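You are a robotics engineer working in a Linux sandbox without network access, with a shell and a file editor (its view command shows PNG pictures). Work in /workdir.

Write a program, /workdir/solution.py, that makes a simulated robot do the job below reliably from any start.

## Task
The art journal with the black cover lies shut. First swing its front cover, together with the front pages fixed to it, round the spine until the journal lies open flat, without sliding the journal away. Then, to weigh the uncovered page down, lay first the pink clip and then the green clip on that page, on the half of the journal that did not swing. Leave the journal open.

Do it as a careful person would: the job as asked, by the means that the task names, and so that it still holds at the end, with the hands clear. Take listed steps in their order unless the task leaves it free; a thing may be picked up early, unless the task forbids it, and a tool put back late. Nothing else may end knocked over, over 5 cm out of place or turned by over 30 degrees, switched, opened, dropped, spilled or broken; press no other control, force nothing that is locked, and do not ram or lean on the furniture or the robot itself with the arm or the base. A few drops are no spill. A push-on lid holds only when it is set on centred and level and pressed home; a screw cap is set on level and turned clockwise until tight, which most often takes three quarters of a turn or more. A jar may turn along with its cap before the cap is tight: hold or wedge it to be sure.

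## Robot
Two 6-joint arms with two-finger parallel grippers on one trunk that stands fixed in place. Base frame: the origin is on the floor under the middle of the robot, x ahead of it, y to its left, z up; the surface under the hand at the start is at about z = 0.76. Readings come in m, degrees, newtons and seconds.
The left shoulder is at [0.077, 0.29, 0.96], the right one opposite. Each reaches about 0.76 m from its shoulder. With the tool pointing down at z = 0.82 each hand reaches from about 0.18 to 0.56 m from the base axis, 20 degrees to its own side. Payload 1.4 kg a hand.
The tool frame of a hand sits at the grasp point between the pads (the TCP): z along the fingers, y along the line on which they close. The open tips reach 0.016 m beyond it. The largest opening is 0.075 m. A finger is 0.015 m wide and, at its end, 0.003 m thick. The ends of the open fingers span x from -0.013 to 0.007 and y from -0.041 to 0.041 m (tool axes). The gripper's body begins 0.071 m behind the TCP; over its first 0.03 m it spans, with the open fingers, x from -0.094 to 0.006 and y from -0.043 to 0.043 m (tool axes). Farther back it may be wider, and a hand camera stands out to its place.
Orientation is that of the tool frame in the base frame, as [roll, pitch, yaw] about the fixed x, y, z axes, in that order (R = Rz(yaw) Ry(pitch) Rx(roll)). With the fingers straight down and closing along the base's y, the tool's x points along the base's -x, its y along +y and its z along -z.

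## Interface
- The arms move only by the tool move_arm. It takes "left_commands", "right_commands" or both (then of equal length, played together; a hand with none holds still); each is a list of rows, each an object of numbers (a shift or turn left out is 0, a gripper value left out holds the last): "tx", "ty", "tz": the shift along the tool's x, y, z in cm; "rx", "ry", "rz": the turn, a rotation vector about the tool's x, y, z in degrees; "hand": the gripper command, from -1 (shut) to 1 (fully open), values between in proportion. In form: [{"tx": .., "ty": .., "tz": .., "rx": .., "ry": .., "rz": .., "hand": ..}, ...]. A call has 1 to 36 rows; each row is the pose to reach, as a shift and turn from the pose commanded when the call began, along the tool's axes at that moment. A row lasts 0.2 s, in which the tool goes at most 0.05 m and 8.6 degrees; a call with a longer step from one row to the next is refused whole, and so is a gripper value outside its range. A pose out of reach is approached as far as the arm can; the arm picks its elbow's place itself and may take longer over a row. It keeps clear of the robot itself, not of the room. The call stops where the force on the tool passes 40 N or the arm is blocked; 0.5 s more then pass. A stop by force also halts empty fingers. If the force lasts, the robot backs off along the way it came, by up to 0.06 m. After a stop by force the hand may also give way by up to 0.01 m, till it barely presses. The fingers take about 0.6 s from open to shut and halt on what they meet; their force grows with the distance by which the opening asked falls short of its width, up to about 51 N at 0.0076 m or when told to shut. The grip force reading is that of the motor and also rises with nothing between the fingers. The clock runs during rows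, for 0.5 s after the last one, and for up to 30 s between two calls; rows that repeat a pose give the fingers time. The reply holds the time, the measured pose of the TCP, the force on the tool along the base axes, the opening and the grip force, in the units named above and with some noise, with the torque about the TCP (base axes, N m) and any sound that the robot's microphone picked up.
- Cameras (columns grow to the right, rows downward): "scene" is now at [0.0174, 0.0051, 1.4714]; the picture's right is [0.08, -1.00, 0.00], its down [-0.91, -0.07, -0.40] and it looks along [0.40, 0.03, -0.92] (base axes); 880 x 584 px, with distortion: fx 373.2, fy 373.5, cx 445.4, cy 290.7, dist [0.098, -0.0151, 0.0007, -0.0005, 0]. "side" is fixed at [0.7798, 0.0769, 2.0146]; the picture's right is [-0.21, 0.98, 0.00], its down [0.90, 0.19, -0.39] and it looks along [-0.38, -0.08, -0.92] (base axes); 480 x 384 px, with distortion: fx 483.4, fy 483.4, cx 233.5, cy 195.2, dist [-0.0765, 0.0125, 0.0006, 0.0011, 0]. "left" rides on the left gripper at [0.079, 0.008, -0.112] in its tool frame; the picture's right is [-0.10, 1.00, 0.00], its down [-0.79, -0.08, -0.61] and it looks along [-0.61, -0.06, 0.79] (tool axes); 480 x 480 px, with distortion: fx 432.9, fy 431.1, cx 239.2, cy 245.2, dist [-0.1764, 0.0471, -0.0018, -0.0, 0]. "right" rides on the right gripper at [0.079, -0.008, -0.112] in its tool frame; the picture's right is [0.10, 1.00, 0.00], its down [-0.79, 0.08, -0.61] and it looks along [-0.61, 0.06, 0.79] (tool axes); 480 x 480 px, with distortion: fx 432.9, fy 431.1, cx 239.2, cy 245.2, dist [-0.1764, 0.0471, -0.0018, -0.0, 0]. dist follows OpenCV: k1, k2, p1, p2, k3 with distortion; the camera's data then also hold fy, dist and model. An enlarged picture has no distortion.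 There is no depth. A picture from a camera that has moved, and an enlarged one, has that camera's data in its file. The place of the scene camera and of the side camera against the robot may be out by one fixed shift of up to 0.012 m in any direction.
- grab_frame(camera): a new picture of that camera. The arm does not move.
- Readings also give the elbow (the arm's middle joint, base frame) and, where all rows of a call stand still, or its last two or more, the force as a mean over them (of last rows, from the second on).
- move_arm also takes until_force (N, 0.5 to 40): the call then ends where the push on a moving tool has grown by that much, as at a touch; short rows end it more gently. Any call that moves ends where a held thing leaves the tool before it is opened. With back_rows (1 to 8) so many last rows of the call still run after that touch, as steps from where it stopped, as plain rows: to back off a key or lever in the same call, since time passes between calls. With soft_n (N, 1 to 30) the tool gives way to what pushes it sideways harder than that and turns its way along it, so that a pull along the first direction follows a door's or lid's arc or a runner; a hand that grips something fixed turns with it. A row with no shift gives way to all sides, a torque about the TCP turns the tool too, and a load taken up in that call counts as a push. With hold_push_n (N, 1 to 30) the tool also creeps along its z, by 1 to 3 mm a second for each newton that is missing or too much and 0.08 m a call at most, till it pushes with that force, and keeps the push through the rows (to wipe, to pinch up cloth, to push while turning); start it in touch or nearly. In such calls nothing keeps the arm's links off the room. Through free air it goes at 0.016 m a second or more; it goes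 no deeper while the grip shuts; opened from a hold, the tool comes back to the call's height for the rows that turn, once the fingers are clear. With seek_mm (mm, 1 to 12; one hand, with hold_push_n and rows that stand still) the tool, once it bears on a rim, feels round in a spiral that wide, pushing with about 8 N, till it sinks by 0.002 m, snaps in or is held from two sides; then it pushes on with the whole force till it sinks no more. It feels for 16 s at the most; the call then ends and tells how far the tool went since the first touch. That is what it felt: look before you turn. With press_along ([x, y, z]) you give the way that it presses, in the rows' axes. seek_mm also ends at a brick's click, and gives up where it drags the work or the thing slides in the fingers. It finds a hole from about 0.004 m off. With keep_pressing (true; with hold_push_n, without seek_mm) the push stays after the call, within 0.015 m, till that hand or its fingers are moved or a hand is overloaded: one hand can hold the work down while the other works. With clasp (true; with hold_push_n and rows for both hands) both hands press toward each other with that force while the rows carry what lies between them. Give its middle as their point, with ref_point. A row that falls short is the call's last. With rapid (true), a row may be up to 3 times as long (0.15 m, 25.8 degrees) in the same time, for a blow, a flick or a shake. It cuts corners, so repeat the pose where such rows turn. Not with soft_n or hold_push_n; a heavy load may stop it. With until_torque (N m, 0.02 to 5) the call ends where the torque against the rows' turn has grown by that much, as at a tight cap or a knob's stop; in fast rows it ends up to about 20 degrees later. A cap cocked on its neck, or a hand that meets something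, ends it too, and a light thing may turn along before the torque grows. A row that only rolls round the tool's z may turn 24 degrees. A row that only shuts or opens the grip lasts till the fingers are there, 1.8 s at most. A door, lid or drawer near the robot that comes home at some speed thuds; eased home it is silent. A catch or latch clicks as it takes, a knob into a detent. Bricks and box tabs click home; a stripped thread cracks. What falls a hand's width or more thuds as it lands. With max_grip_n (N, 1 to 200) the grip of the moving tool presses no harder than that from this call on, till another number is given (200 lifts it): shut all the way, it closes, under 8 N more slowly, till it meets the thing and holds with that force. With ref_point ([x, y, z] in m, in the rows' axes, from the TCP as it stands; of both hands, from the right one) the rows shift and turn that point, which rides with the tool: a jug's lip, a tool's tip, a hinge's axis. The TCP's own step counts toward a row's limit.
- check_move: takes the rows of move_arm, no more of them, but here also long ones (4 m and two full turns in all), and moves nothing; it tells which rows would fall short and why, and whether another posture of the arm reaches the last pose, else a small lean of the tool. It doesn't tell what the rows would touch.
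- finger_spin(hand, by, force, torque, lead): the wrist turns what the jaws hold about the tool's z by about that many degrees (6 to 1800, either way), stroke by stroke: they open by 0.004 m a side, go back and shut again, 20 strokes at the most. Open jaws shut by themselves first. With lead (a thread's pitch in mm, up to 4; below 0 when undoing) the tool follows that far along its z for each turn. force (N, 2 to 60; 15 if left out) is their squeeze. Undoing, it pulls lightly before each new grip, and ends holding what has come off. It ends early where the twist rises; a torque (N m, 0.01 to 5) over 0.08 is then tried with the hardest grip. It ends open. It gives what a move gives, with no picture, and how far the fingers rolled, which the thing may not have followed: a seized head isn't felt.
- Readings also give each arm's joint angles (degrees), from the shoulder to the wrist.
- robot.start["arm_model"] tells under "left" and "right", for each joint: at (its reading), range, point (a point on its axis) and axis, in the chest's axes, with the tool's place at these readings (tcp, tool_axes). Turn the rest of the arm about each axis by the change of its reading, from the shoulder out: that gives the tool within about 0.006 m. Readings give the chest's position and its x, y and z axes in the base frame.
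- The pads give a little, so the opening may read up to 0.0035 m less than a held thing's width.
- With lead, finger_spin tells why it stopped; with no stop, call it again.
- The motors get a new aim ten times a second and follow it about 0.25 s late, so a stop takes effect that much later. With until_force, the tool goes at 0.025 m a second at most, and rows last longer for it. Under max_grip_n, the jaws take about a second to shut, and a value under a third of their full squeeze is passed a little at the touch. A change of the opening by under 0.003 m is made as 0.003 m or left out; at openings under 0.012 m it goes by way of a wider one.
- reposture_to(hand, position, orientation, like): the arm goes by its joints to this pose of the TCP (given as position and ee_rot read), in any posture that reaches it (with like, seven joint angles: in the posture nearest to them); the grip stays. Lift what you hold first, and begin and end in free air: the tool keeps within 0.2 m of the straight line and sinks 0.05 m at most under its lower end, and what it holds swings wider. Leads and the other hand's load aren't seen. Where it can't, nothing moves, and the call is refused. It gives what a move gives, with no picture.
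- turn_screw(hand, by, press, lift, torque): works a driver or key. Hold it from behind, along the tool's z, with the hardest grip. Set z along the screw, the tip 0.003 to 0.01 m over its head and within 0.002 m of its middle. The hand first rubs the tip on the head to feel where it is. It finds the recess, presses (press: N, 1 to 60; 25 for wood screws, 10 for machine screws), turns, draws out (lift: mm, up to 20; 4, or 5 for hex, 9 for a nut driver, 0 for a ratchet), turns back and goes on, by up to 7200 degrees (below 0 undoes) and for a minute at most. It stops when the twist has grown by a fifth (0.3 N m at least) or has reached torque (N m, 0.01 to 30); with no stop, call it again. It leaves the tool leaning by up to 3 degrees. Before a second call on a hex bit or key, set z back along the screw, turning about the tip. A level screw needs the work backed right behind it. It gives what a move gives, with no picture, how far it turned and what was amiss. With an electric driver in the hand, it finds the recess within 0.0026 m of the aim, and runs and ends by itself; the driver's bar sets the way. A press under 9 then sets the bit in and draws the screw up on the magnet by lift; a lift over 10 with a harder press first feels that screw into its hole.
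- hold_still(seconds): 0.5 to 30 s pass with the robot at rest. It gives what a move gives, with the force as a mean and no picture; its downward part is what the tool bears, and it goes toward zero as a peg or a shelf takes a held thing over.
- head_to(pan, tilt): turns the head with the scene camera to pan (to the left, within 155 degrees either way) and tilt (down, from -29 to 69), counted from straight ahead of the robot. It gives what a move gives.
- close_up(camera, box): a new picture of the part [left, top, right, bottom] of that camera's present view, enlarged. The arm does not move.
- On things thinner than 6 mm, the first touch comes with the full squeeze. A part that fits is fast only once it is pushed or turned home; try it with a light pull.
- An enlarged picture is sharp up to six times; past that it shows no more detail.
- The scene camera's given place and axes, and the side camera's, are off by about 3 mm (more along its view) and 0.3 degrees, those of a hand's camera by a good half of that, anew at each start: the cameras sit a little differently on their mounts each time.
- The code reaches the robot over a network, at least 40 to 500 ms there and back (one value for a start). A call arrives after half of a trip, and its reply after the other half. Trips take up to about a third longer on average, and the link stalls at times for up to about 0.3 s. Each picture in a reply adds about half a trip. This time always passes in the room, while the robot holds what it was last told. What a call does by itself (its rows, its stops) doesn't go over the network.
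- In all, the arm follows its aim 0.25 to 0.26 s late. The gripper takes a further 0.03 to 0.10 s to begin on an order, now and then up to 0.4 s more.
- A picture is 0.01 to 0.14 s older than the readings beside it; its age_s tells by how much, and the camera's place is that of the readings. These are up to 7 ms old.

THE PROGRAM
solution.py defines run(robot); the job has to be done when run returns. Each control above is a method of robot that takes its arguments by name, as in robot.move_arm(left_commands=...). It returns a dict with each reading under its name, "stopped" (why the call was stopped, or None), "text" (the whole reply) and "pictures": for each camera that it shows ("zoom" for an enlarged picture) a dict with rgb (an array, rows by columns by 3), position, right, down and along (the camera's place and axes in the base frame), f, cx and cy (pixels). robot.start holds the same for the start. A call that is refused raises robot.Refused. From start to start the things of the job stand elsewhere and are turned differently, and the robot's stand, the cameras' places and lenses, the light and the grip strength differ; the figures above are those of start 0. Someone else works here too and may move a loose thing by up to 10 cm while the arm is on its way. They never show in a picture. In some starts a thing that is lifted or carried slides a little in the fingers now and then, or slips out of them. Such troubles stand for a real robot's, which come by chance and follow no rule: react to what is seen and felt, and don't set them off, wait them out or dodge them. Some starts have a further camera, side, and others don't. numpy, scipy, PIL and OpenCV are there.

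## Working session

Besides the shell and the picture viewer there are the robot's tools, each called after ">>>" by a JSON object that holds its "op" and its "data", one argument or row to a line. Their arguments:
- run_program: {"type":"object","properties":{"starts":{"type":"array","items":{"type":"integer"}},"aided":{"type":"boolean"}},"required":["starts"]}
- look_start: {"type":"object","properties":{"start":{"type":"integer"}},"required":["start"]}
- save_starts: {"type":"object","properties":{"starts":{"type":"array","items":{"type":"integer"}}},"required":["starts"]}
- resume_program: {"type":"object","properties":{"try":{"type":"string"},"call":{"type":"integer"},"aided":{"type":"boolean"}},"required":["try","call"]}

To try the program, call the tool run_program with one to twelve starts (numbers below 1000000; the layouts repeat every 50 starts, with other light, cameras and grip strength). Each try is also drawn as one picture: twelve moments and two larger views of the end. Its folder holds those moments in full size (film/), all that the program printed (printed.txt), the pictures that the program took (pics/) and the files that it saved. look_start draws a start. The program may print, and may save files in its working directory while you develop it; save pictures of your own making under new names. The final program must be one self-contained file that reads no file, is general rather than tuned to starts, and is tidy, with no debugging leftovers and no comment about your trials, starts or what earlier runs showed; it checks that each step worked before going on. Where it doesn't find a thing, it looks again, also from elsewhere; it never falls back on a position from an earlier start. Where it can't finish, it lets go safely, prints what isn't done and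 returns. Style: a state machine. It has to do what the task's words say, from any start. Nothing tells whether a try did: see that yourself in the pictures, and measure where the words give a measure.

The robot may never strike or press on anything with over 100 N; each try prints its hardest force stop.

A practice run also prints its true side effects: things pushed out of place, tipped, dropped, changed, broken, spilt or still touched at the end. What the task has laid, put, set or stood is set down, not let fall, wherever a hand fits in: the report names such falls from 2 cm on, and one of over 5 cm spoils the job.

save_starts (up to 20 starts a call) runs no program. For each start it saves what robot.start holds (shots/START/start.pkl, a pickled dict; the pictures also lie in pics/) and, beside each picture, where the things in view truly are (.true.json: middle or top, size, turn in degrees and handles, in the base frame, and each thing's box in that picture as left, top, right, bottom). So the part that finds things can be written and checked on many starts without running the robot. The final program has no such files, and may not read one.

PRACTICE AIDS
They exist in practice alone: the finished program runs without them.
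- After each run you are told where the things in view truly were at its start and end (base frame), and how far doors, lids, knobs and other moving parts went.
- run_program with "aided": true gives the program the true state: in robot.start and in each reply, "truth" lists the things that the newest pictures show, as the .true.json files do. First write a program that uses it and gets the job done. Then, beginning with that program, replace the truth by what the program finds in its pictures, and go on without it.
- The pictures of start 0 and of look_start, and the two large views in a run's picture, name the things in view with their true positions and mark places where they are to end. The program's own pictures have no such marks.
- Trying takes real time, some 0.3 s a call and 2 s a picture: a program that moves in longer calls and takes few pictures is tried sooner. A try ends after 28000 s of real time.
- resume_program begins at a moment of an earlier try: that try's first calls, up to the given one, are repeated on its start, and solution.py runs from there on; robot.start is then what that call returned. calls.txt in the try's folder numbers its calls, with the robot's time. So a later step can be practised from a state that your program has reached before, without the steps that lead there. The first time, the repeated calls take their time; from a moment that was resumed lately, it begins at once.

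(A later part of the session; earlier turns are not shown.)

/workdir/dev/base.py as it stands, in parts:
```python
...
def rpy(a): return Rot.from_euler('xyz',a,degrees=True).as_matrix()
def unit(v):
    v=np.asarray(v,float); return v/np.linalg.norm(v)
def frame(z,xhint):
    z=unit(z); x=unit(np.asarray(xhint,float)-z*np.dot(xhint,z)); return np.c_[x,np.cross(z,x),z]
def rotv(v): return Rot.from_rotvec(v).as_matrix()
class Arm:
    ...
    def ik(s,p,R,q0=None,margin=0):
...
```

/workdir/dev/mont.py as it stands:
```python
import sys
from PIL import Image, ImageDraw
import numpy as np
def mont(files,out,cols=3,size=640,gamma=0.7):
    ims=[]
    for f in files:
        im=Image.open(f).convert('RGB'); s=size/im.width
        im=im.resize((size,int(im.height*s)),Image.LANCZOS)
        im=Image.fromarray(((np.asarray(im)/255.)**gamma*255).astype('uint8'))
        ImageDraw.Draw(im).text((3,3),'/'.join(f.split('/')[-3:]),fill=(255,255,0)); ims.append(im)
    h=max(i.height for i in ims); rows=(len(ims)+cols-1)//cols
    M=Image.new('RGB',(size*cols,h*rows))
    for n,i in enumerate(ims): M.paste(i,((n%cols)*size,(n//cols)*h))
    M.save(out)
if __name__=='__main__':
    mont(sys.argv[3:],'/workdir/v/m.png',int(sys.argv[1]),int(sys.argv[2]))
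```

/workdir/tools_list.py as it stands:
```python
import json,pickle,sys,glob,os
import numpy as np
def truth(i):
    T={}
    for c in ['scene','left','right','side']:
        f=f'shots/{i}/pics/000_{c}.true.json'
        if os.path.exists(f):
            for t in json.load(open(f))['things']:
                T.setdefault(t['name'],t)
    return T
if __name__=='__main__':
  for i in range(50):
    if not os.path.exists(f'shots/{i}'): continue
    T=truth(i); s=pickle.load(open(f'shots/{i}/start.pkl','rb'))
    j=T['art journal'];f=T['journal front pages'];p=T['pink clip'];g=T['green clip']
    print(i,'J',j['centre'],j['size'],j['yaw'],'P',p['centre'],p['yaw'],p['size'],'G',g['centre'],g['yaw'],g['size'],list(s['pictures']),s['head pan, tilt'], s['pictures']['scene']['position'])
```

View /workdir/v/m.png

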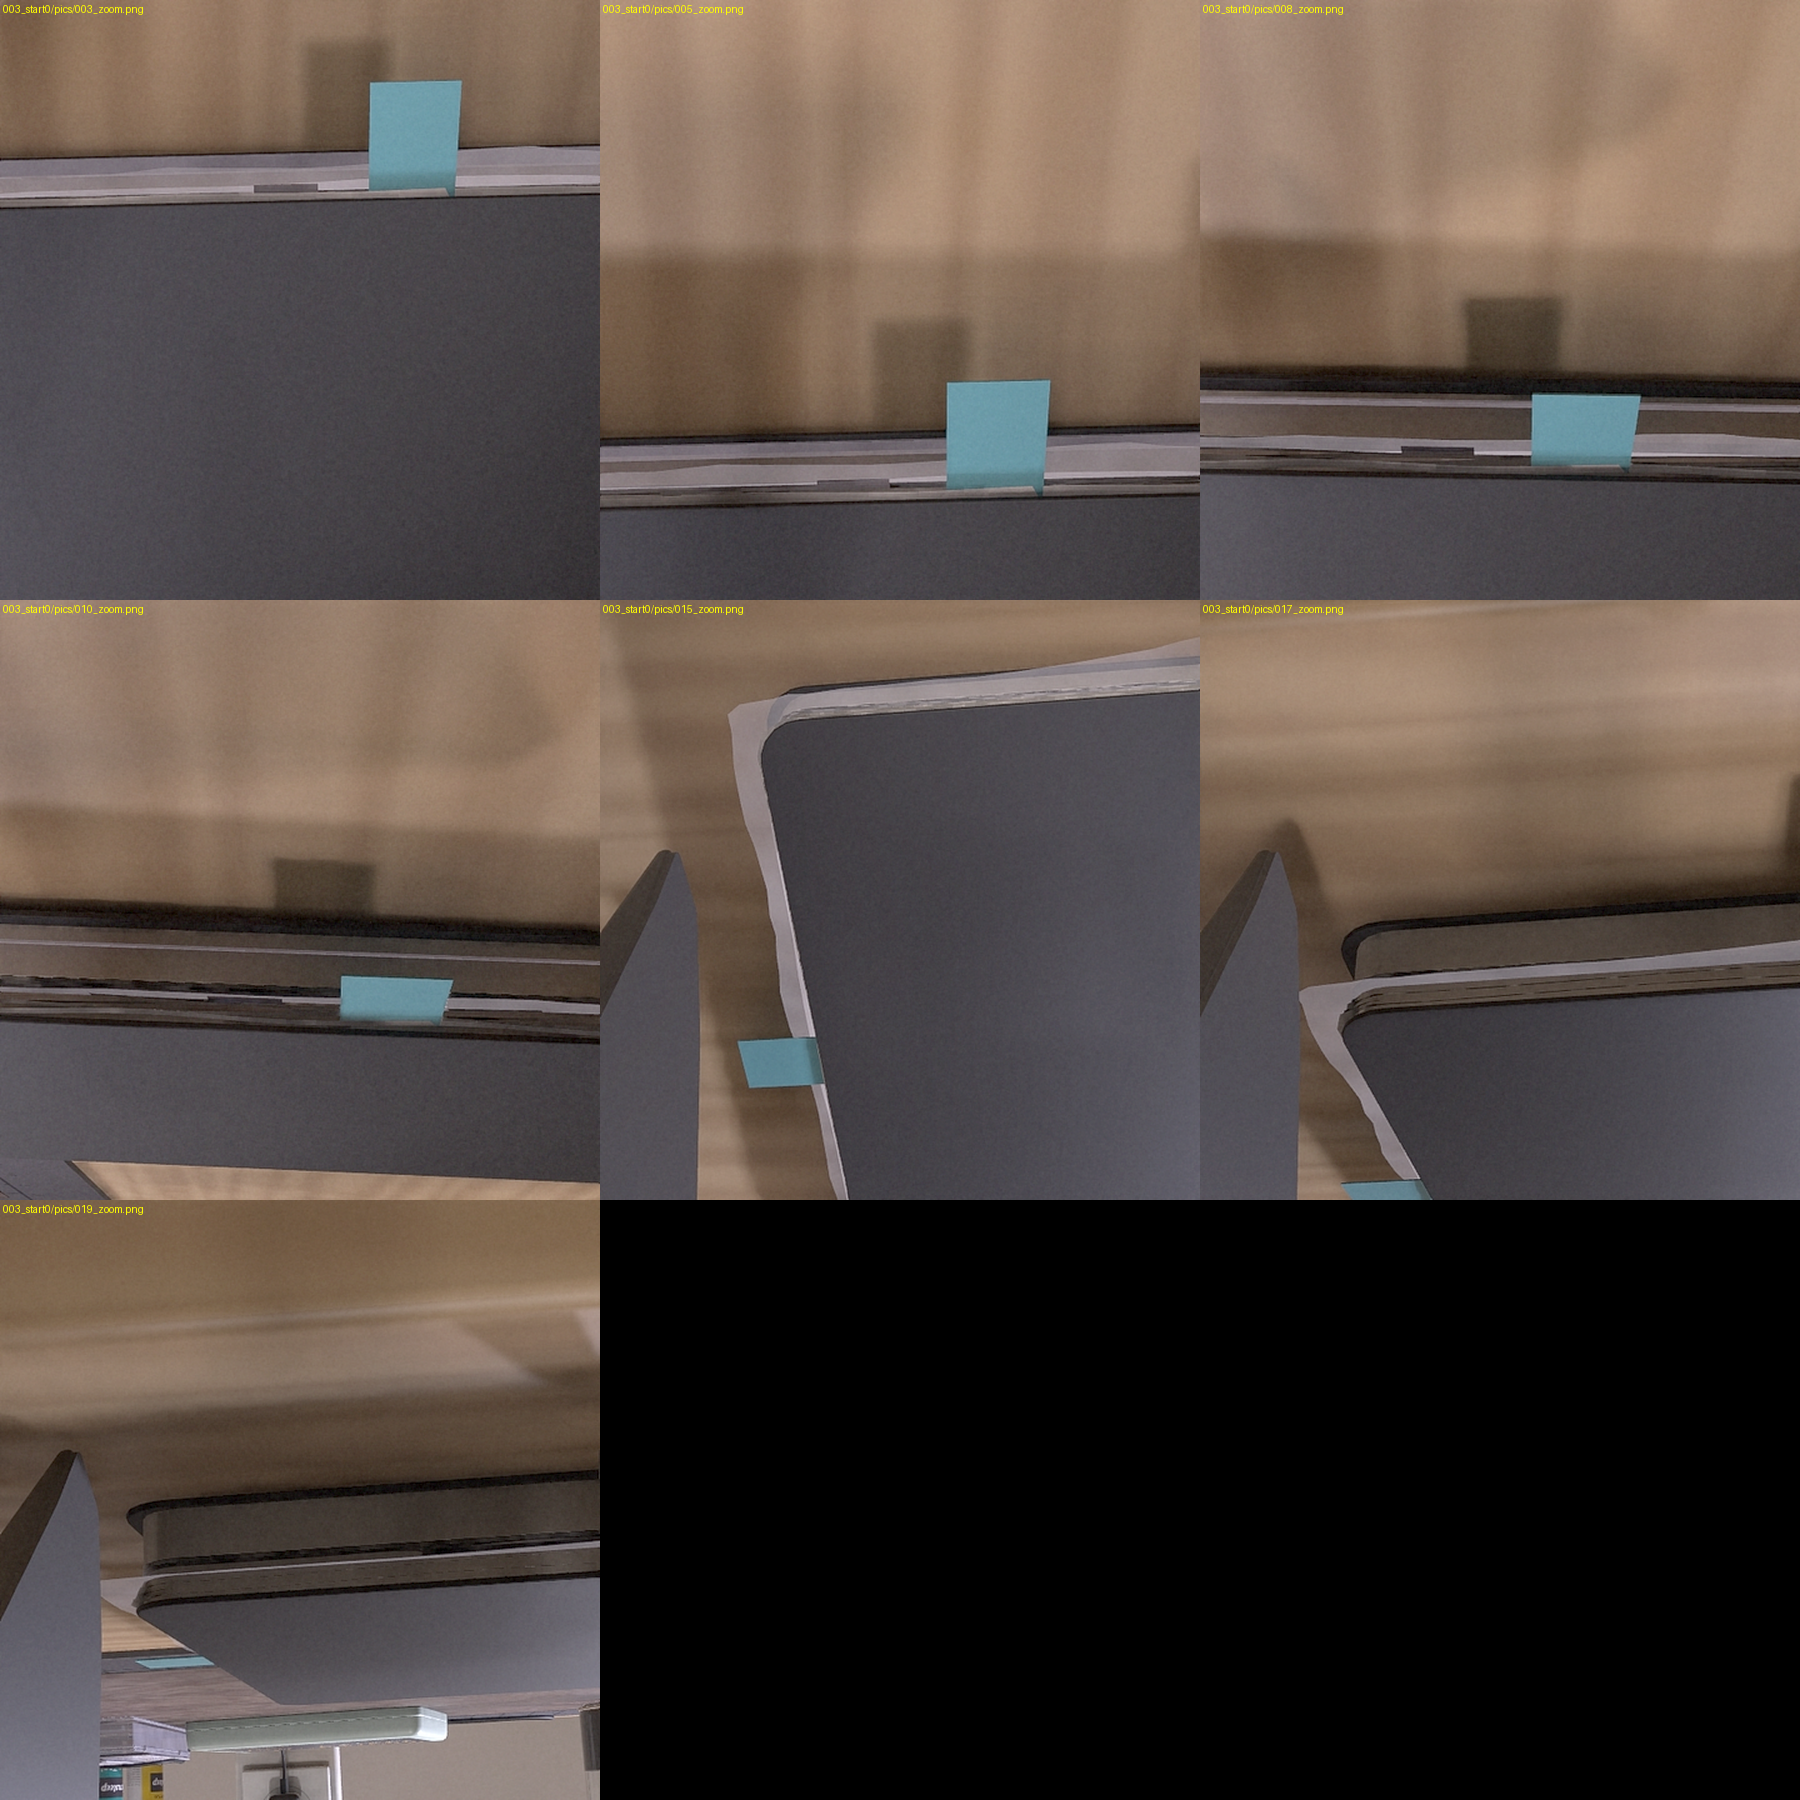

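```bash
cd /workdir; cat >> dev/base.py <<'E'
class Cam:
    def __init__(s,p):
        s.c=np.array(p['position'],float); R=np.c_[p['right'],p['down'],p['along']].astype(float)
        U,_,V=np.linalg.svd(R); s.R=U@V
        s.K=np.array([[p['f'],0,p['cx']],[0,p.get('fy',p['f']),p['cy']],[0,0,1.]])
        s.d=np.array(p.get('dist',np.zeros(5)),float); s.rgb=p.get('rgb')
    def proj(s,P):
        Q=(np.atleast_2d(P)-s.c)@s.R
        return cv2.projectPoints(Q.reshape(-1,1,3),np.zeros(3),np.zeros(3),s.K,s.d)[0].reshape(-1,2)
    def rays(s,px):
        n=cv2.undistortPoints(np.asarray(px,float).reshape(-1,1,2),s.K,s.d).reshape(-1,2)
        return np.c_[n,np.ones(len(n))]@s.R.T
    def hit(s,px,z):
        r=s.rays(px); return s.c+r*((z-s.c[2])/r[:,2])[:,None]
E
cat > dev/t1.py <<'E'
import sys; sys.path[:0]=['/workdir','/workdir/dev']
from base import *
from tools_list import truth
for i in range(30):
    s=pickle.load(open(f'/workdir/shots/{i}/start.pkl','rb')); T=truth(i)
    J=T['art journal']; c=np.array(T['journal front pages']['pivot']); a=np.radians(J['yaw'])
    u=np.array([np.cos(a),np.sin(a),0]); z=np.array([0,0,1.]); v=np.cross(z,u)
    out=[]
    for cn in ['scene','side','right','left']:
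        C=Cam(s['pictures'][cn]); hsv=cv2.cvtColor(C.rgb,cv2.COLOR_RGB2HSV)
        m=(hsv[...,0]>85)&(hsv[...,0]<108)&(hsv[...,1]>60)&(hsv[...,2]>40)
        ys,xs=np.nonzero(m)
        if len(xs)==0: out.append(None); continue
        P=C.hit(np.c_[xs,ys],0.776)-c; q=np.c_[P@u,P@v]
        k=(abs(q[:,0]-0.145)<0.04)&(abs(q[:,1])<0.1)
        out.append((np.round(np.median(q[k],0)*1000).tolist(),int(k.sum())) if k.sum()>5 else None)
    print(i,out)
s=pickle.load(open(f'/workdir/shots/0/start.pkl','rb'))
A=Arm(s,'right'); z=np.array([0,0,1.]); d=unit([1,0.6,0])
for h in [0.775,0.82,0.87,0.92]:
  for tilt in [0,10,20,30,40,50,60,75,90]:
    t=np.radians(tilt); R=frame(-z*np.cos(t)+d*np.sin(t),-d*np.cos(t)-z*np.sin(t)); ok=[]
    for r in np.arange(0.15,0.8,0.01):
        q,e=A.ik(np.array([0.06,-0.3,h])+d*r,R)
        if e<1e-3 and q[3]>15: ok.append(r)
    print(h,tilt,np.round([min(ok),max(ok)],2) if ok else None)
E
python3 dev/t1.py
```

```text
0 [([152.0, -10.0], 56), ([151.0, -8.0], 41), None, ([154.0, 14.0], 43)]
1 [([132.0, -5.0], 35), ([139.0, -3.0], 48), ([153.0, 2.0], 206), ([136.0, -31.0], 131)]
2 [([145.0, -24.0], 55), ([139.0, -17.0], 62), ([149.0, -1.0], 214), ([161.0, -12.0], 205)]
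3 [([140.0, -10.0], 59), ([144.0, -19.0], 69), ([167.0, 3.0], 214), ([126.0, -28.0], 12)]
4 [([143.0, -12.0], 66), ([145.0, -19.0], 45), ([157.0, -10.0], 301), ([167.0, -26.0], 123)]
5 [([146.0, -13.0], 37), ([147.0, -14.0], 71), ([123.0, -9.0], 66), ([150.0, 18.0], 186)]
6 [([139.0, -11.0], 29), ([138.0, -16.0], 30), ([151.0, -14.0], 198), ([153.0, -1.0], 155)]
7 [([149.0, -6.0], 26), ([147.0, -9.0], 38), ([136.0, -9.0], 159), None]
8 [([138.0, -0.0], 56), ([150.0, -4.0], 40), ([158.0, -9.0], 225), ([143.0, -33.0], 201)]
9 [None, ([144.0, -7.0], 49), ([143.0, -11.0], 231), ([156.0, 3.0], 245)]
10 [([145.0, -6.0], 32), ([147.0, -4.0], 31), None, None]
11 [([152.0, -12.0], 75), ([146.0, -14.0], 30), ([138.0, -17.0], 302), ([129.0, 14.0], 232)]
12 [([144.0, -5.0], 36), ([147.0, -4.0], 55), ([137.0, -13.0], 232), ([161.0, -9.0], 228)]
13 [([142.0, -6.0], 49), ([138.0, -3.0], 27), ([131.0, -5.0], 313), ([130.0, -54.0], 65)]
14 [([149.0, -15.0], 35), ([150.0, -11.0], 47), ([152.0, -5.0], 244), ([144.0, -19.0], 135)]
15 [([149.0, -7.0], 61), ([150.0, -12.0], 34), ([124.0, -16.0], 254), None]
16 [([144.0, -4.0], 39), ([147.0, -9.0], 27), ([145.0, -14.0], 174), None]
17 [([135.0, -15.0], 6), ([140.0, -19.0], 57), ([148.0, -14.0], 157), None]
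18 [([137.0, -1.0], 38), ([144.0, -9.0], 53), ([159.0, -15.0], 236), ([147.0, -25.0], 26)]
19 [([137.0, -15.0], 83), ([138.0, -16.0], 63), ([162.0, -18.0], 228), None]
20 [([147.0, -12.0], 62), ([145.0, -20.0], 27), ([112.0, 2.0], 154), None]
21 [([133.0, -10.0], 48), ([136.0, -9.0], 22), ([117.0, -13.0], 410), ([147.0, 17.0], 276)]
22 [([141.0, 3.0], 42), ([148.0, -6.0], 43), ([146.0, -16.0], 246), ([152.0, -27.0], 80)]
23 [([143.0, -4.0], 56), ([143.0, -6.0], 51), ([179.0, -22.0], 182), ([154.0, -34.0], 154)]
24 [([147.0, -12.0], 56), ([150.0, -17.0], 30), ([125.0, -11.0], 55), None]
25 [([142.0, -10.0], 38), ([155.0, -7.0], 66), ([124.0, -18.0], 237), ([149.0, -22.0], 163)]
26 [([140.0, -12.0], 34), ([139.0, -7.0], 45), ([162.0, -7.0], 99), None]
27 [([147.0, -4.0], 6), ([141.0, -13.0], 39), ([164.0, -6.0], 228), ([148.0, 13.0], 203)]
28 [([138.0, -2.0], 73), ([147.0, -2.0], 46), ([135.0, -8.0], 242), None]
29 [None, ([151.0, -12.0], 33), ([116.0, -18.0], 193), None]
0.775 0 [0.15 0.48]
0.775 10 [0.15 0.53]
0.775 20 [0.15 0.57]
0.775 30 [0.18 0.61]
0.775 40 [0.23 0.65]
0.775 50 [0.27 0.69]
0.775 60 [0.3  0.72]
0.775 75 [0.45 0.75]
0.775 90 [0.58 0.75]
0.82 0 [0.15 0.48]
0.82 10 [0.15 0.52]
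0.82 20 [0.15 0.56]
0.82 30 [0.15 0.61]
0.82 40 [0.19 0.65]
0.82 50 [0.25 0.68]
0.82 60 [0.29 0.72]
0.82 75 [0.4  0.75]
0.82 90 [0.55 0.76]
0.87 0 [0.15 0.46]
0.87 10 [0.15 0.51]
0.87 20 [0.15 0.55]
0.87 30 [0.15 0.59]
0.87 40 [0.15 0.64]
0.87 50 [0.15 0.68]
0.87 60 [0.26 0.71]
0.87 75 [0.33 0.75]
0.87 90 [0.51 0.77]
0.92 0 [0.15 0.44]
0.92 10 [0.15 0.49]
0.92 20 [0.15 0.53]
0.92 30 [0.15 0.58]
0.92 40 [0.15 0.62]
0.92 50 [0.15 0.67]
0.92 60 [0.17 0.7 ]
0.92 75 [0.3  0.75]
0.92 90 [0.43 0.77]
```

```bash
cd /workdir; cat > dev/hh.py <<'E'
Z=np.array([0,0,1.])
class H:
    def __init__(s,robot):
        s.r=robot; s.last=robot.start
        s.cmd={h:s.pose(h) for h in('left','right')}
        s.arm={h:Arm(robot.start,h) for h in('left','right')} if 'arm_model' in robot.start else None
        s.log=[]
    def pose(s,h): return np.array(s.last[h+'_position']),rpy(s.last[h+'_ee_rot'])
    def row(s,h,p,R,hand=None):
        p0,R0=s.cmd[h]; d=R0.T@(p-p0); rv=np.degrees(Rot.from_matrix(R0.T@R).as_rotvec())
        o=dict(zip(('tx','ty','tz','rx','ry','rz'),map(float,np.r_[d*100,rv])))
        if hand is not None: o['hand']=hand
        return o
    def path(s,h,poses,v=0.04,w=7,hand=None,**kw):
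        seq=[]; p0,R0=s.cmd[h]
        for p,R in poses:
            p=np.array(p,float); rv=Rot.from_matrix(R0.T@R).as_rotvec()
            n=int(max(1,np.ceil(np.linalg.norm(p-p0)/v),np.ceil(np.degrees(np.linalg.norm(rv))/w)))
            seq+=[(p0+(p-p0)*k/n,R0@rotv(rv*k/n)) for k in range(1,n+1)]; p0,R0=p,R
        for k in range(0,len(seq),36):
            part=seq[k:k+36]
            s.last=s.r.move_arm(**{h+'_commands':[s.row(h,*x,hand) for x in part]},**kw); s.cmd[h]=part[-1]
        pp,RR=s.pose(h)
        print(h,'t',s.last['time'],'p',pp,'err',np.round((pp-p)*1000,1),'deg',np.round(np.degrees(Rot.from_matrix(RR@R.T).as_rotvec()),1),'F',s.last[h+'_wrist_force'],'w',s.last[h+'_width'],s.last[h+'_joint angles'],s.last['stopped'],[k for k in s.last if k not in s.r.start and 'allow' not in k])
        if s.last['stopped']: s.cmd[h]=(pp,RR)
        return s.last
    def go(s,h,p,R,**kw): return s.path(h,[(p,R)],**kw)
    def shot(s,cam,box=None):
        r=s.r.grab_frame(camera=cam) if box is None else s.r.close_up(camera=cam,box=box)
        s.log.append(r); s.last=r
        for t in r.get('truth',[]):
            if t['name'] in('journal front pages','written journal page','blank journal page'): print('   ',t['name'],t['now'],t['pivot'],end='')
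        print()
        return r
E
cat > dev/ex2.py <<'E'
def run(robot):
    h=H(robot); T={t['name']:t for t in robot.start['truth']}
    J=T['art journal']; c=np.array(T['journal front pages']['pivot']); a=np.radians(J['yaw'])
    u=np.array([np.cos(a),np.sin(a),0]); v=np.cross(Z,u)
    h.go('left',[0.3,0.33,1.0],frame(-Z,[-1,0,0]))
    t=np.radians(50); R=frame(-Z*np.cos(t)-u*np.sin(t),v)
    sg=-np.sign(R[2,1]); w=0.02
    tip=np.array([-0.003,sg*(w/2+0.0015),0.016])
    def at(uu,vv,zz): return c+u*uu+v*vv+Z*zz-R@tip
    h.go('right',at(0.18,-0.01,0.10),R,hand=w/0.0375-1)
    h.shot('right')
    h.go('right',at(0.17,-0.01,0.0),R); h.shot('right')
    h.go('right',at(0.165,-0.01,-0.007),R,v=0.005); h.shot('right')
    h.go('right',at(0.141,-0.01,-0.007),R,v=0.005); h.shot('right'); h.shot('right',[160,100,320,260])
    for zz in (0.0,0.008,0.02):
        h.go('right',at(0.141,-0.01,zz),R,v=0.003); h.shot('right',[160,100,320,260])
    h.shot('right')
E
cat dev/base.py dev/hh.py dev/ex2.py > solution.py
```

```text
(no output)
```

>>> {"op": "run_program", "data": {
  "starts": [0],
  "aided": true
}}

```text
start 0: the program ran to its end; ended at 15 s after 17 calls; force stops 0; side effects: none; picture: runs/004_start0/film.png
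truly, at the start (base frame, m): journal front pages middle [0.508, 0.035, 0.777], turned to -0.0 degrees (shut 0.0, open 183.0); pink clip middle [0.316, -0.235, 0.768], turned 152.0 degrees; art journal middle [0.51, 0.033, 0.767], turned -134.0 degrees; green clip middle [0.298, -0.018, 0.768], turned -119.0 degrees; pink clip jaw middle [0.313, -0.234, 0.778], turned to -0.0 degrees (shut 0.0, open 34.0); green clip jaw middle [0.296, -0.02, 0.778], turned to -0.0 degrees (shut 0.0, open 34.0); pen cap middle [0.401, -0.28, 0.769], turned -175.0 degrees; ballpoint pen middle [0.469, -0.272, 0.768], turned -175.0 degrees; written journal page middle [0.509, 0.036, 0.773], turned to -0.0 degrees (shut 0.0, open 181.0); blank journal page middle [0.509, 0.036, 0.773], turned to -0.0 degrees (shut 0.0, open 181.0); paint towel middle [0.439, -0.409, 0.774], its own corners [[0.47, -0.301, 0.766], [0.459, -0.304, 0.772], [0.449, -0.296, 0.776], [0.474, -0.307, 0.783]], 27% lying open; kraft art board middle [0.231, -0.45, 0.761], turned -42.0 degrees
truly, at the end (base frame, m): journal front pages middle [0.526, 0.053, 0.777], turned to -0.0 degrees (shut 0.0, open 183.0); pink clip middle [0.316, -0.235, 0.768], turned 152.0 degrees; art journal middle [0.528, 0.051, 0.767], turned -131.0 degrees; green clip middle [0.298, -0.018, 0.768], turned -119.0 degrees; written journal page middle [0.527, 0.054, 0.773], turned to -0.0 degrees (shut 0.0, open 181.0); blank journal page middle [0.527, 0.054, 0.773], turned to -0.0 degrees (shut 0.0, open 181.0); green clip jaw middle [0.296, -0.02, 0.778], turned to -0.0 degrees (shut 0.0, open 34.0); ballpoint pen middle [0.469, -0.272, 0.768], turned -175.0 degrees; pink clip jaw middle [0.313, -0.234, 0.778], turned to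 -0.0 degrees (shut 0.0, open 34.0); pen cap middle [0.401, -0.28, 0.769], turned -175.0 degrees; paint towel middle [0.439, -0.409, 0.774], its own corners [[0.47, -0.301, 0.766], [0.459, -0.304, 0.772], [0.449, -0.296, 0.776], [0.474, -0.307, 0.783]], 27% lying open; pebble picture offcut middle [0.824, 0.187, 0.764], its own corners [[0.819, 0.208, 0.764], [0.806, 0.199, 0.764], [0.829, 0.166, 0.763], [0.842, 0.175, 0.764]], 100% lying open; cling stamp middle [0.624, -0.418, 0.769], turned -135.0 degrees
truly, parts that move: journal front pages turns from 0 (shut) to 183 (open) degrees: -0 at the start, -0 to -0 on the way, -0 at the end; pink clip jaw turns from 0 (shut) to 34 (open) degrees: -0 at the start, -0 to -0 on the way, -0 at the end; green clip jaw turns from 0 (shut) to 34 (open) degrees: -0 at the start, -0 to -0 on the way, -0 at the end; written journal page turns from 0 (shut) to 181 (open) degrees: -0 at the start, -0 to -0 on the way, -0 at the end; blank journal page turns from 0 (shut) to 181 (open) degrees: -0 at the start, -0 to -0 on the way, -0 at the end
right t 6.3 p [ 0.4228 -0.0429  0.8966] err [0.3 1.2 3.5] deg [ 0.4 -0.2 -0.2] F [0.4, 0.7, 3.2] w 0.0195 [38.9, 10.5, 0.0, 135.6, -16.2, 84.6, -94.3] None []
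    journal front pages -0.0 [0.556, 0.084, 0.774]    written journal page -0.0 [0.556, 0.084, 0.774]    blank journal page -0.0 [0.556, 0.084, 0.774]
right t 7.6 p [ 0.4279 -0.0389  0.7921] err [-1.6 -2.  -1. ] deg [-0.1  0.4 -0.3] F [-2.6, -2.4, 3.7] w 0.0195 [38.9, 33.3, 0.0, 137.5, -40.1, 84.7, -94.2] None []
    journal front pages -0.0 [0.556, 0.084, 0.774]    written journal page -0.0 [0.556, 0.084, 0.774]    blank journal page -0.0 [0.556, 0.084, 0.774]
right t 8.6 p [ 0.4309 -0.0361  0.79  ] err [-2.1 -2.8  3.9] deg [ 0.1  0.1 -0.3] F [-7.0, -3.2, 7.5] w 0.0195 [39.1, 34.5, 0.0, 136.8, -41.1, 84.8, -94.2] None []
    journal front pages -0.0 [0.556, 0.084, 0.774]    written journal page -0.0 [0.556, 0.084, 0.774]    blank journal page -0.0 [0.556, 0.084, 0.774]
right t 10.2 p [ 0.4517 -0.0175  0.7918] err [ 2.1 -1.4  5.7] deg [ 0.6 -0.7 -0.2] F [-4.3, -4.0, 4.3] w 0.0195 [39.2, 37.4, 0.0, 130.2, -38.3, 84.9, -94.2] None []
    journal front pages -0.0 [0.571, 0.104, 0.774]    written journal page -0.0 [0.571, 0.104, 0.774]    blank journal page -0.0 [0.571, 0.104, 0.774]
    journal front pages -0.0 [0.571, 0.104, 0.774]    written journal page -0.0 [0.571, 0.104, 0.774]    blank journal page -0.0 [0.571, 0.104, 0.774]
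right t 11.6 p [ 0.4516 -0.0164  0.7926] err [ 2.  -0.3 -0.5] deg [ 0.4 -0.6  0. ] F [1.8, 1.1, -2.7] w 0.0195 [39.4, 37.2, 0.0, 129.9, -37.7, 84.9, -94.2] None []
    journal front pages -0.0 [0.571, 0.104, 0.774]    written journal page -0.0 [0.571, 0.104, 0.774]    blank journal page -0.0 [0.571, 0.104, 0.774]
right t 12.8 p [ 0.4502 -0.0179  0.7966] err [ 0.6 -1.8 -4.5] deg [-0.1  0.2  0. ] F [2.2, 1.8, -3.0] w 0.0195 [39.3, 35.8, 0.0, 129.9, -35.3, 84.9, -94.3] None []
    journal front pages -0.0 [0.571, 0.104, 0.774]    written journal page -0.0 [0.571, 0.104, 0.774]    blank journal page -0.0 [0.571, 0.104, 0.774]
right t 14.4 p [ 0.4502 -0.0169  0.8088] err [ 0.6 -0.8 -4.3] deg [ 0. -0.  0.] F [1.7, 1.2, -2.7] w 0.0195 [39.4, 33.3, 0.0, 129.9, -32.9, 84.9, -94.3] None []
    journal front pages -0.0 [0.571, 0.104, 0.774]    written journal page -0.0 [0.571, 0.104, 0.774]    blank journal page -0.0 [0.571, 0.104, 0.774]
    journal front pages -0.0 [0.571, 0.104, 0.774]    written journal page -0.0 [0.571, 0.104, 0.774]    blank journal page -0.0 [0.571, 0.104, 0.774]
```

```bash
cd /workdir; python3 dev/mont.py 3 560 $(ls runs/004_start0/pics/*.png | grep -v 000_)
```

```text
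(no output)
```

View /workdir/v/m.png

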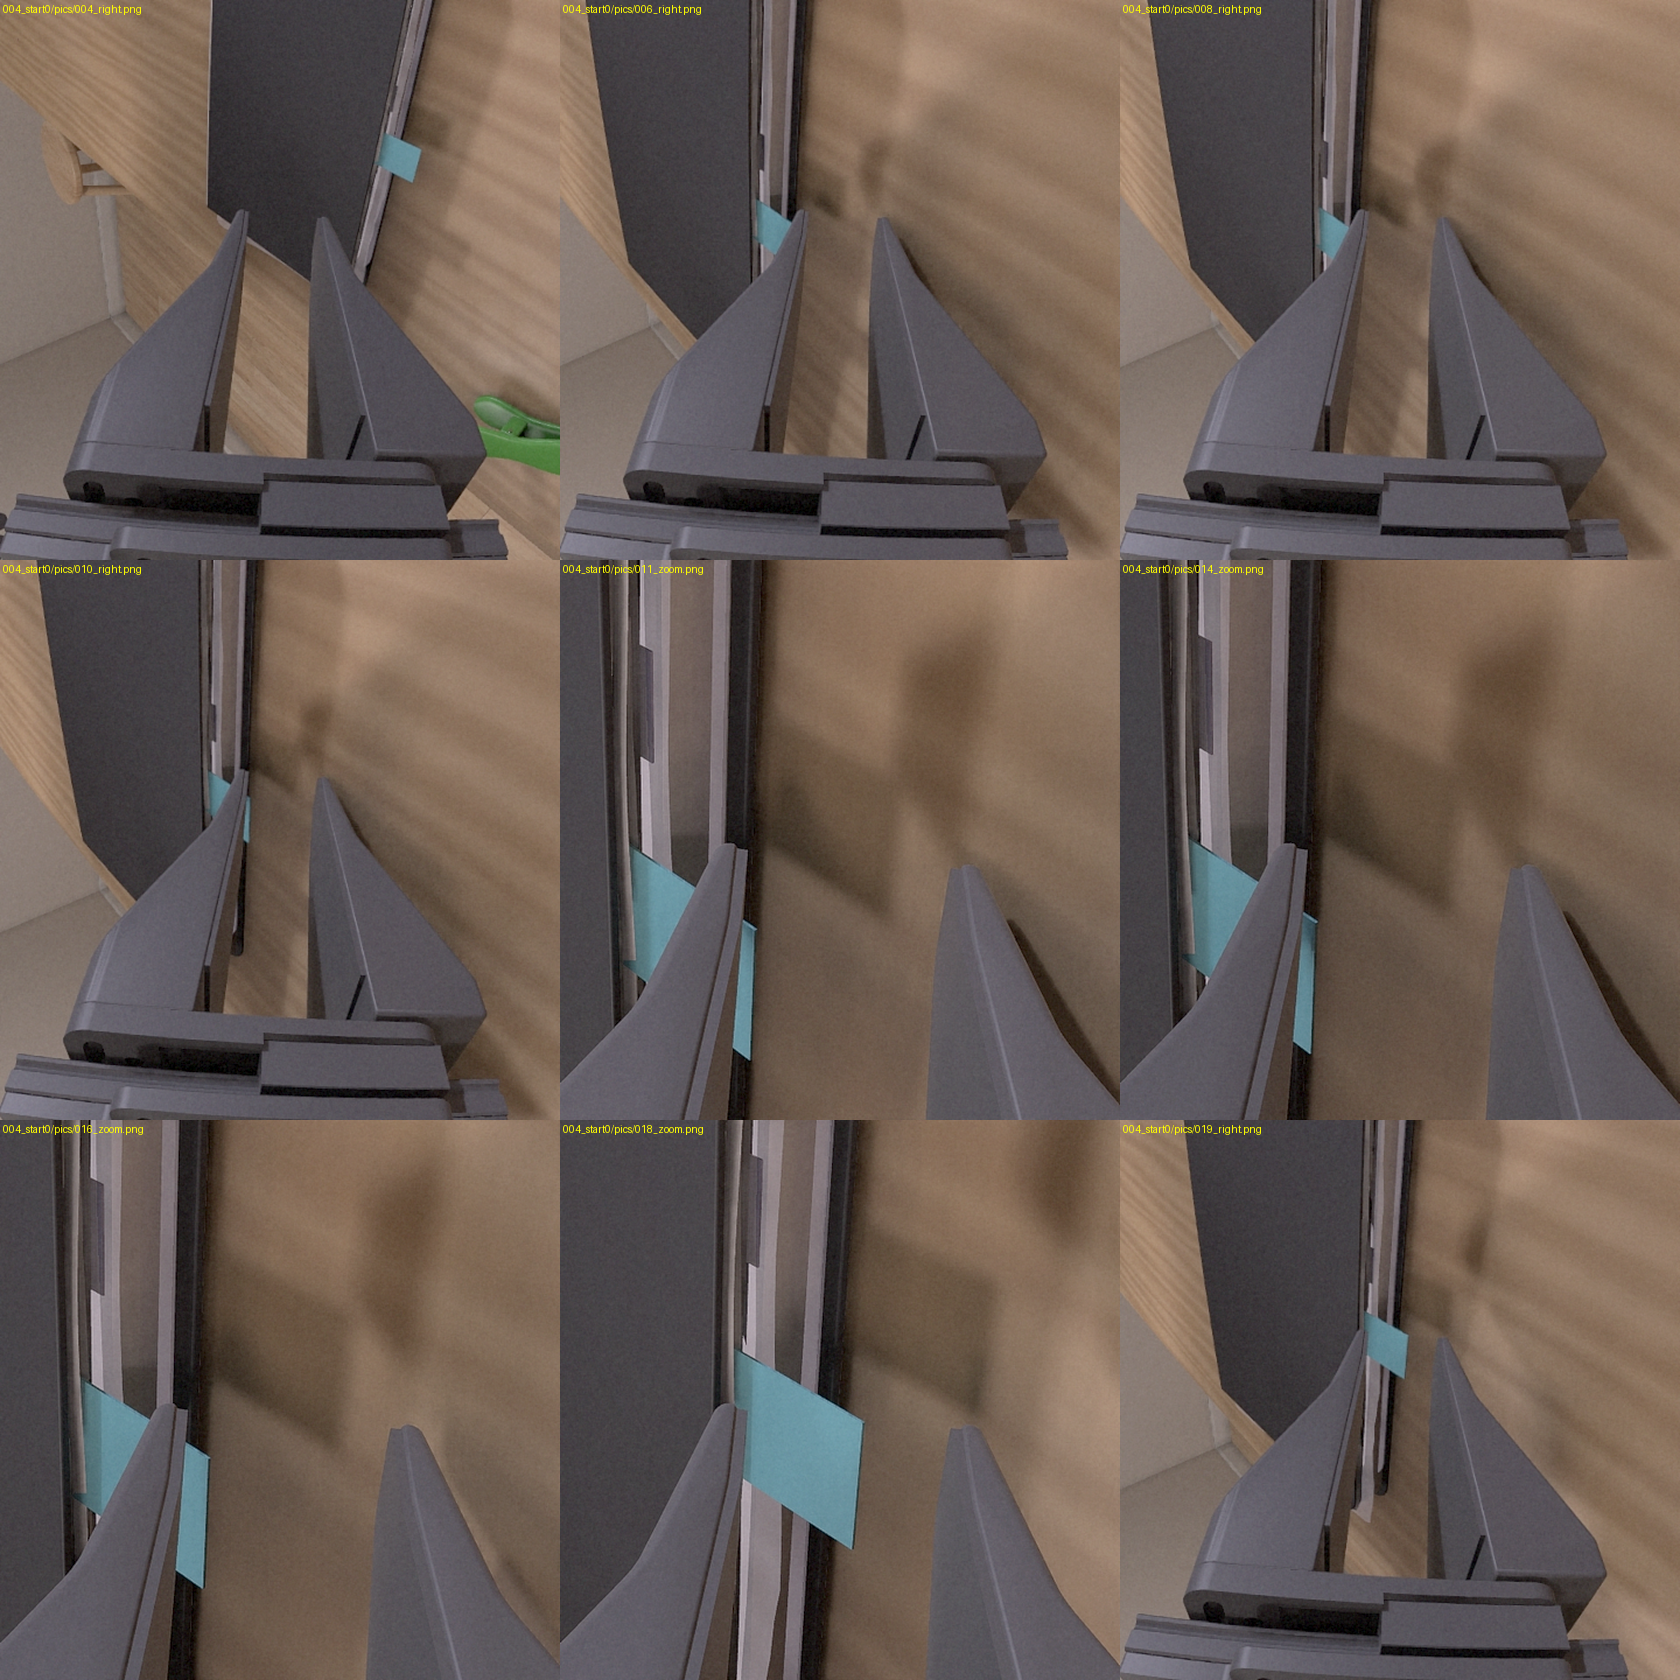

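```bash
cd /workdir; cat runs/004_start0/pics/011_zoom.json; python3 -c "
from PIL import Image; print(Image.open('runs/004_start0/pics/011_zoom.png').size)"; cat > dev/ex3.py <<'E'
def run(robot):
    h=H(robot); T={t['name']:t for t in robot.start['truth']}
    J=T['art journal']; c=np.array(T['journal front pages']['pivot']); a=np.radians(J['yaw'])
    u=np.array([np.cos(a),np.sin(a),0]); v=np.cross(Z,u)
    for s,y in(('left',1),('right',-1)):
        d=np.array([np.cos(0.4),y*np.sin(0.4),0]); h.go(s,np.array([0.06,0.3*y,1.0])+d*0.26,frame(-Z,-d))
    robot.head_to(pan=-5,tilt=58)
    r=h.shot('scene'); C=Cam(r['pictures']['scene']); px=C.proj(c+u*0.068)[0]
    h.shot('scene',[px[0]-90,px[1]-70,px[0]+90,px[1]+70])
    px=C.proj([0.48,-0.05,0.76])[0]
    h.shot('scene',[px[0]-190,px[1]-140,px[0]+190,px[1]+140])
    def view(s,head,tilt,roll,target,dist):
        d=np.array([np.cos(np.radians(head)),np.sin(np.radians(head)),0]); t=np.radians(tilt)
        R=frame(-Z*np.cos(t)+d*np.sin(t),-d*np.cos(t)-Z*np.sin(t))@rotv([0,0,np.radians(roll)])
        p=target-R@(np.array([0.079,0,-0.112])+unit([-0.33,0,0.94])*dist)
        q,e=h.arm[s].ik(p,R,margin=2)
        if e>1e-3: print('skip',head,tilt,roll); return
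        h.go(s,p,R); h.shot(s)
    m=c+u*0.068
    for a in[(35,10,0,m,0.36),(35,20,0,m,0.36),(45,20,0,m,0.32),(35,30,0,m,0.32),(40,30,45,m,0.36),(45,30,90,m,0.36),(45,50,90,m,0.38),(45,30,-45,m,0.36),(45,30,-90,m,0.36),(45,50,-90,m,0.38),(35,10,0,m,0.36)]: view('right',*a)
    view('right',45,10,0,c+u*0.14,0.25); h.shot('right',[180,50,300,170])
    d=np.array([np.cos(0.4),-np.sin(0.4),0]); h.go('right',np.array([0.06,-0.3,1.0])+d*0.26,frame(-Z,-d))
    for a in[(-30,10,0,m,0.38),(-30,25,0,m,0.36),(-45,30,0,m,0.34),(-45,30,60,m,0.36),(-45,30,-60,m,0.36),(-30,10,0,m,0.38)]: view('left',*a)
    pickle.dump([robot.start]+h.log,open('log.pkl','wb'))
E
cat dev/base.py dev/hh.py dev/ex3.py > solution.py
```

```text
{"position": [0.4501, -0.1308, 0.8686], "right": [-0.3673, -0.5196, -0.7714], "down": [-0.9295, 0.1747, 0.3249], "along": [-0.034, 0.8364, -0.5471], "f": 1263.9, "cx": 237.5, "cy": 436.1, "age_s": 0.023}(480, 480)
```

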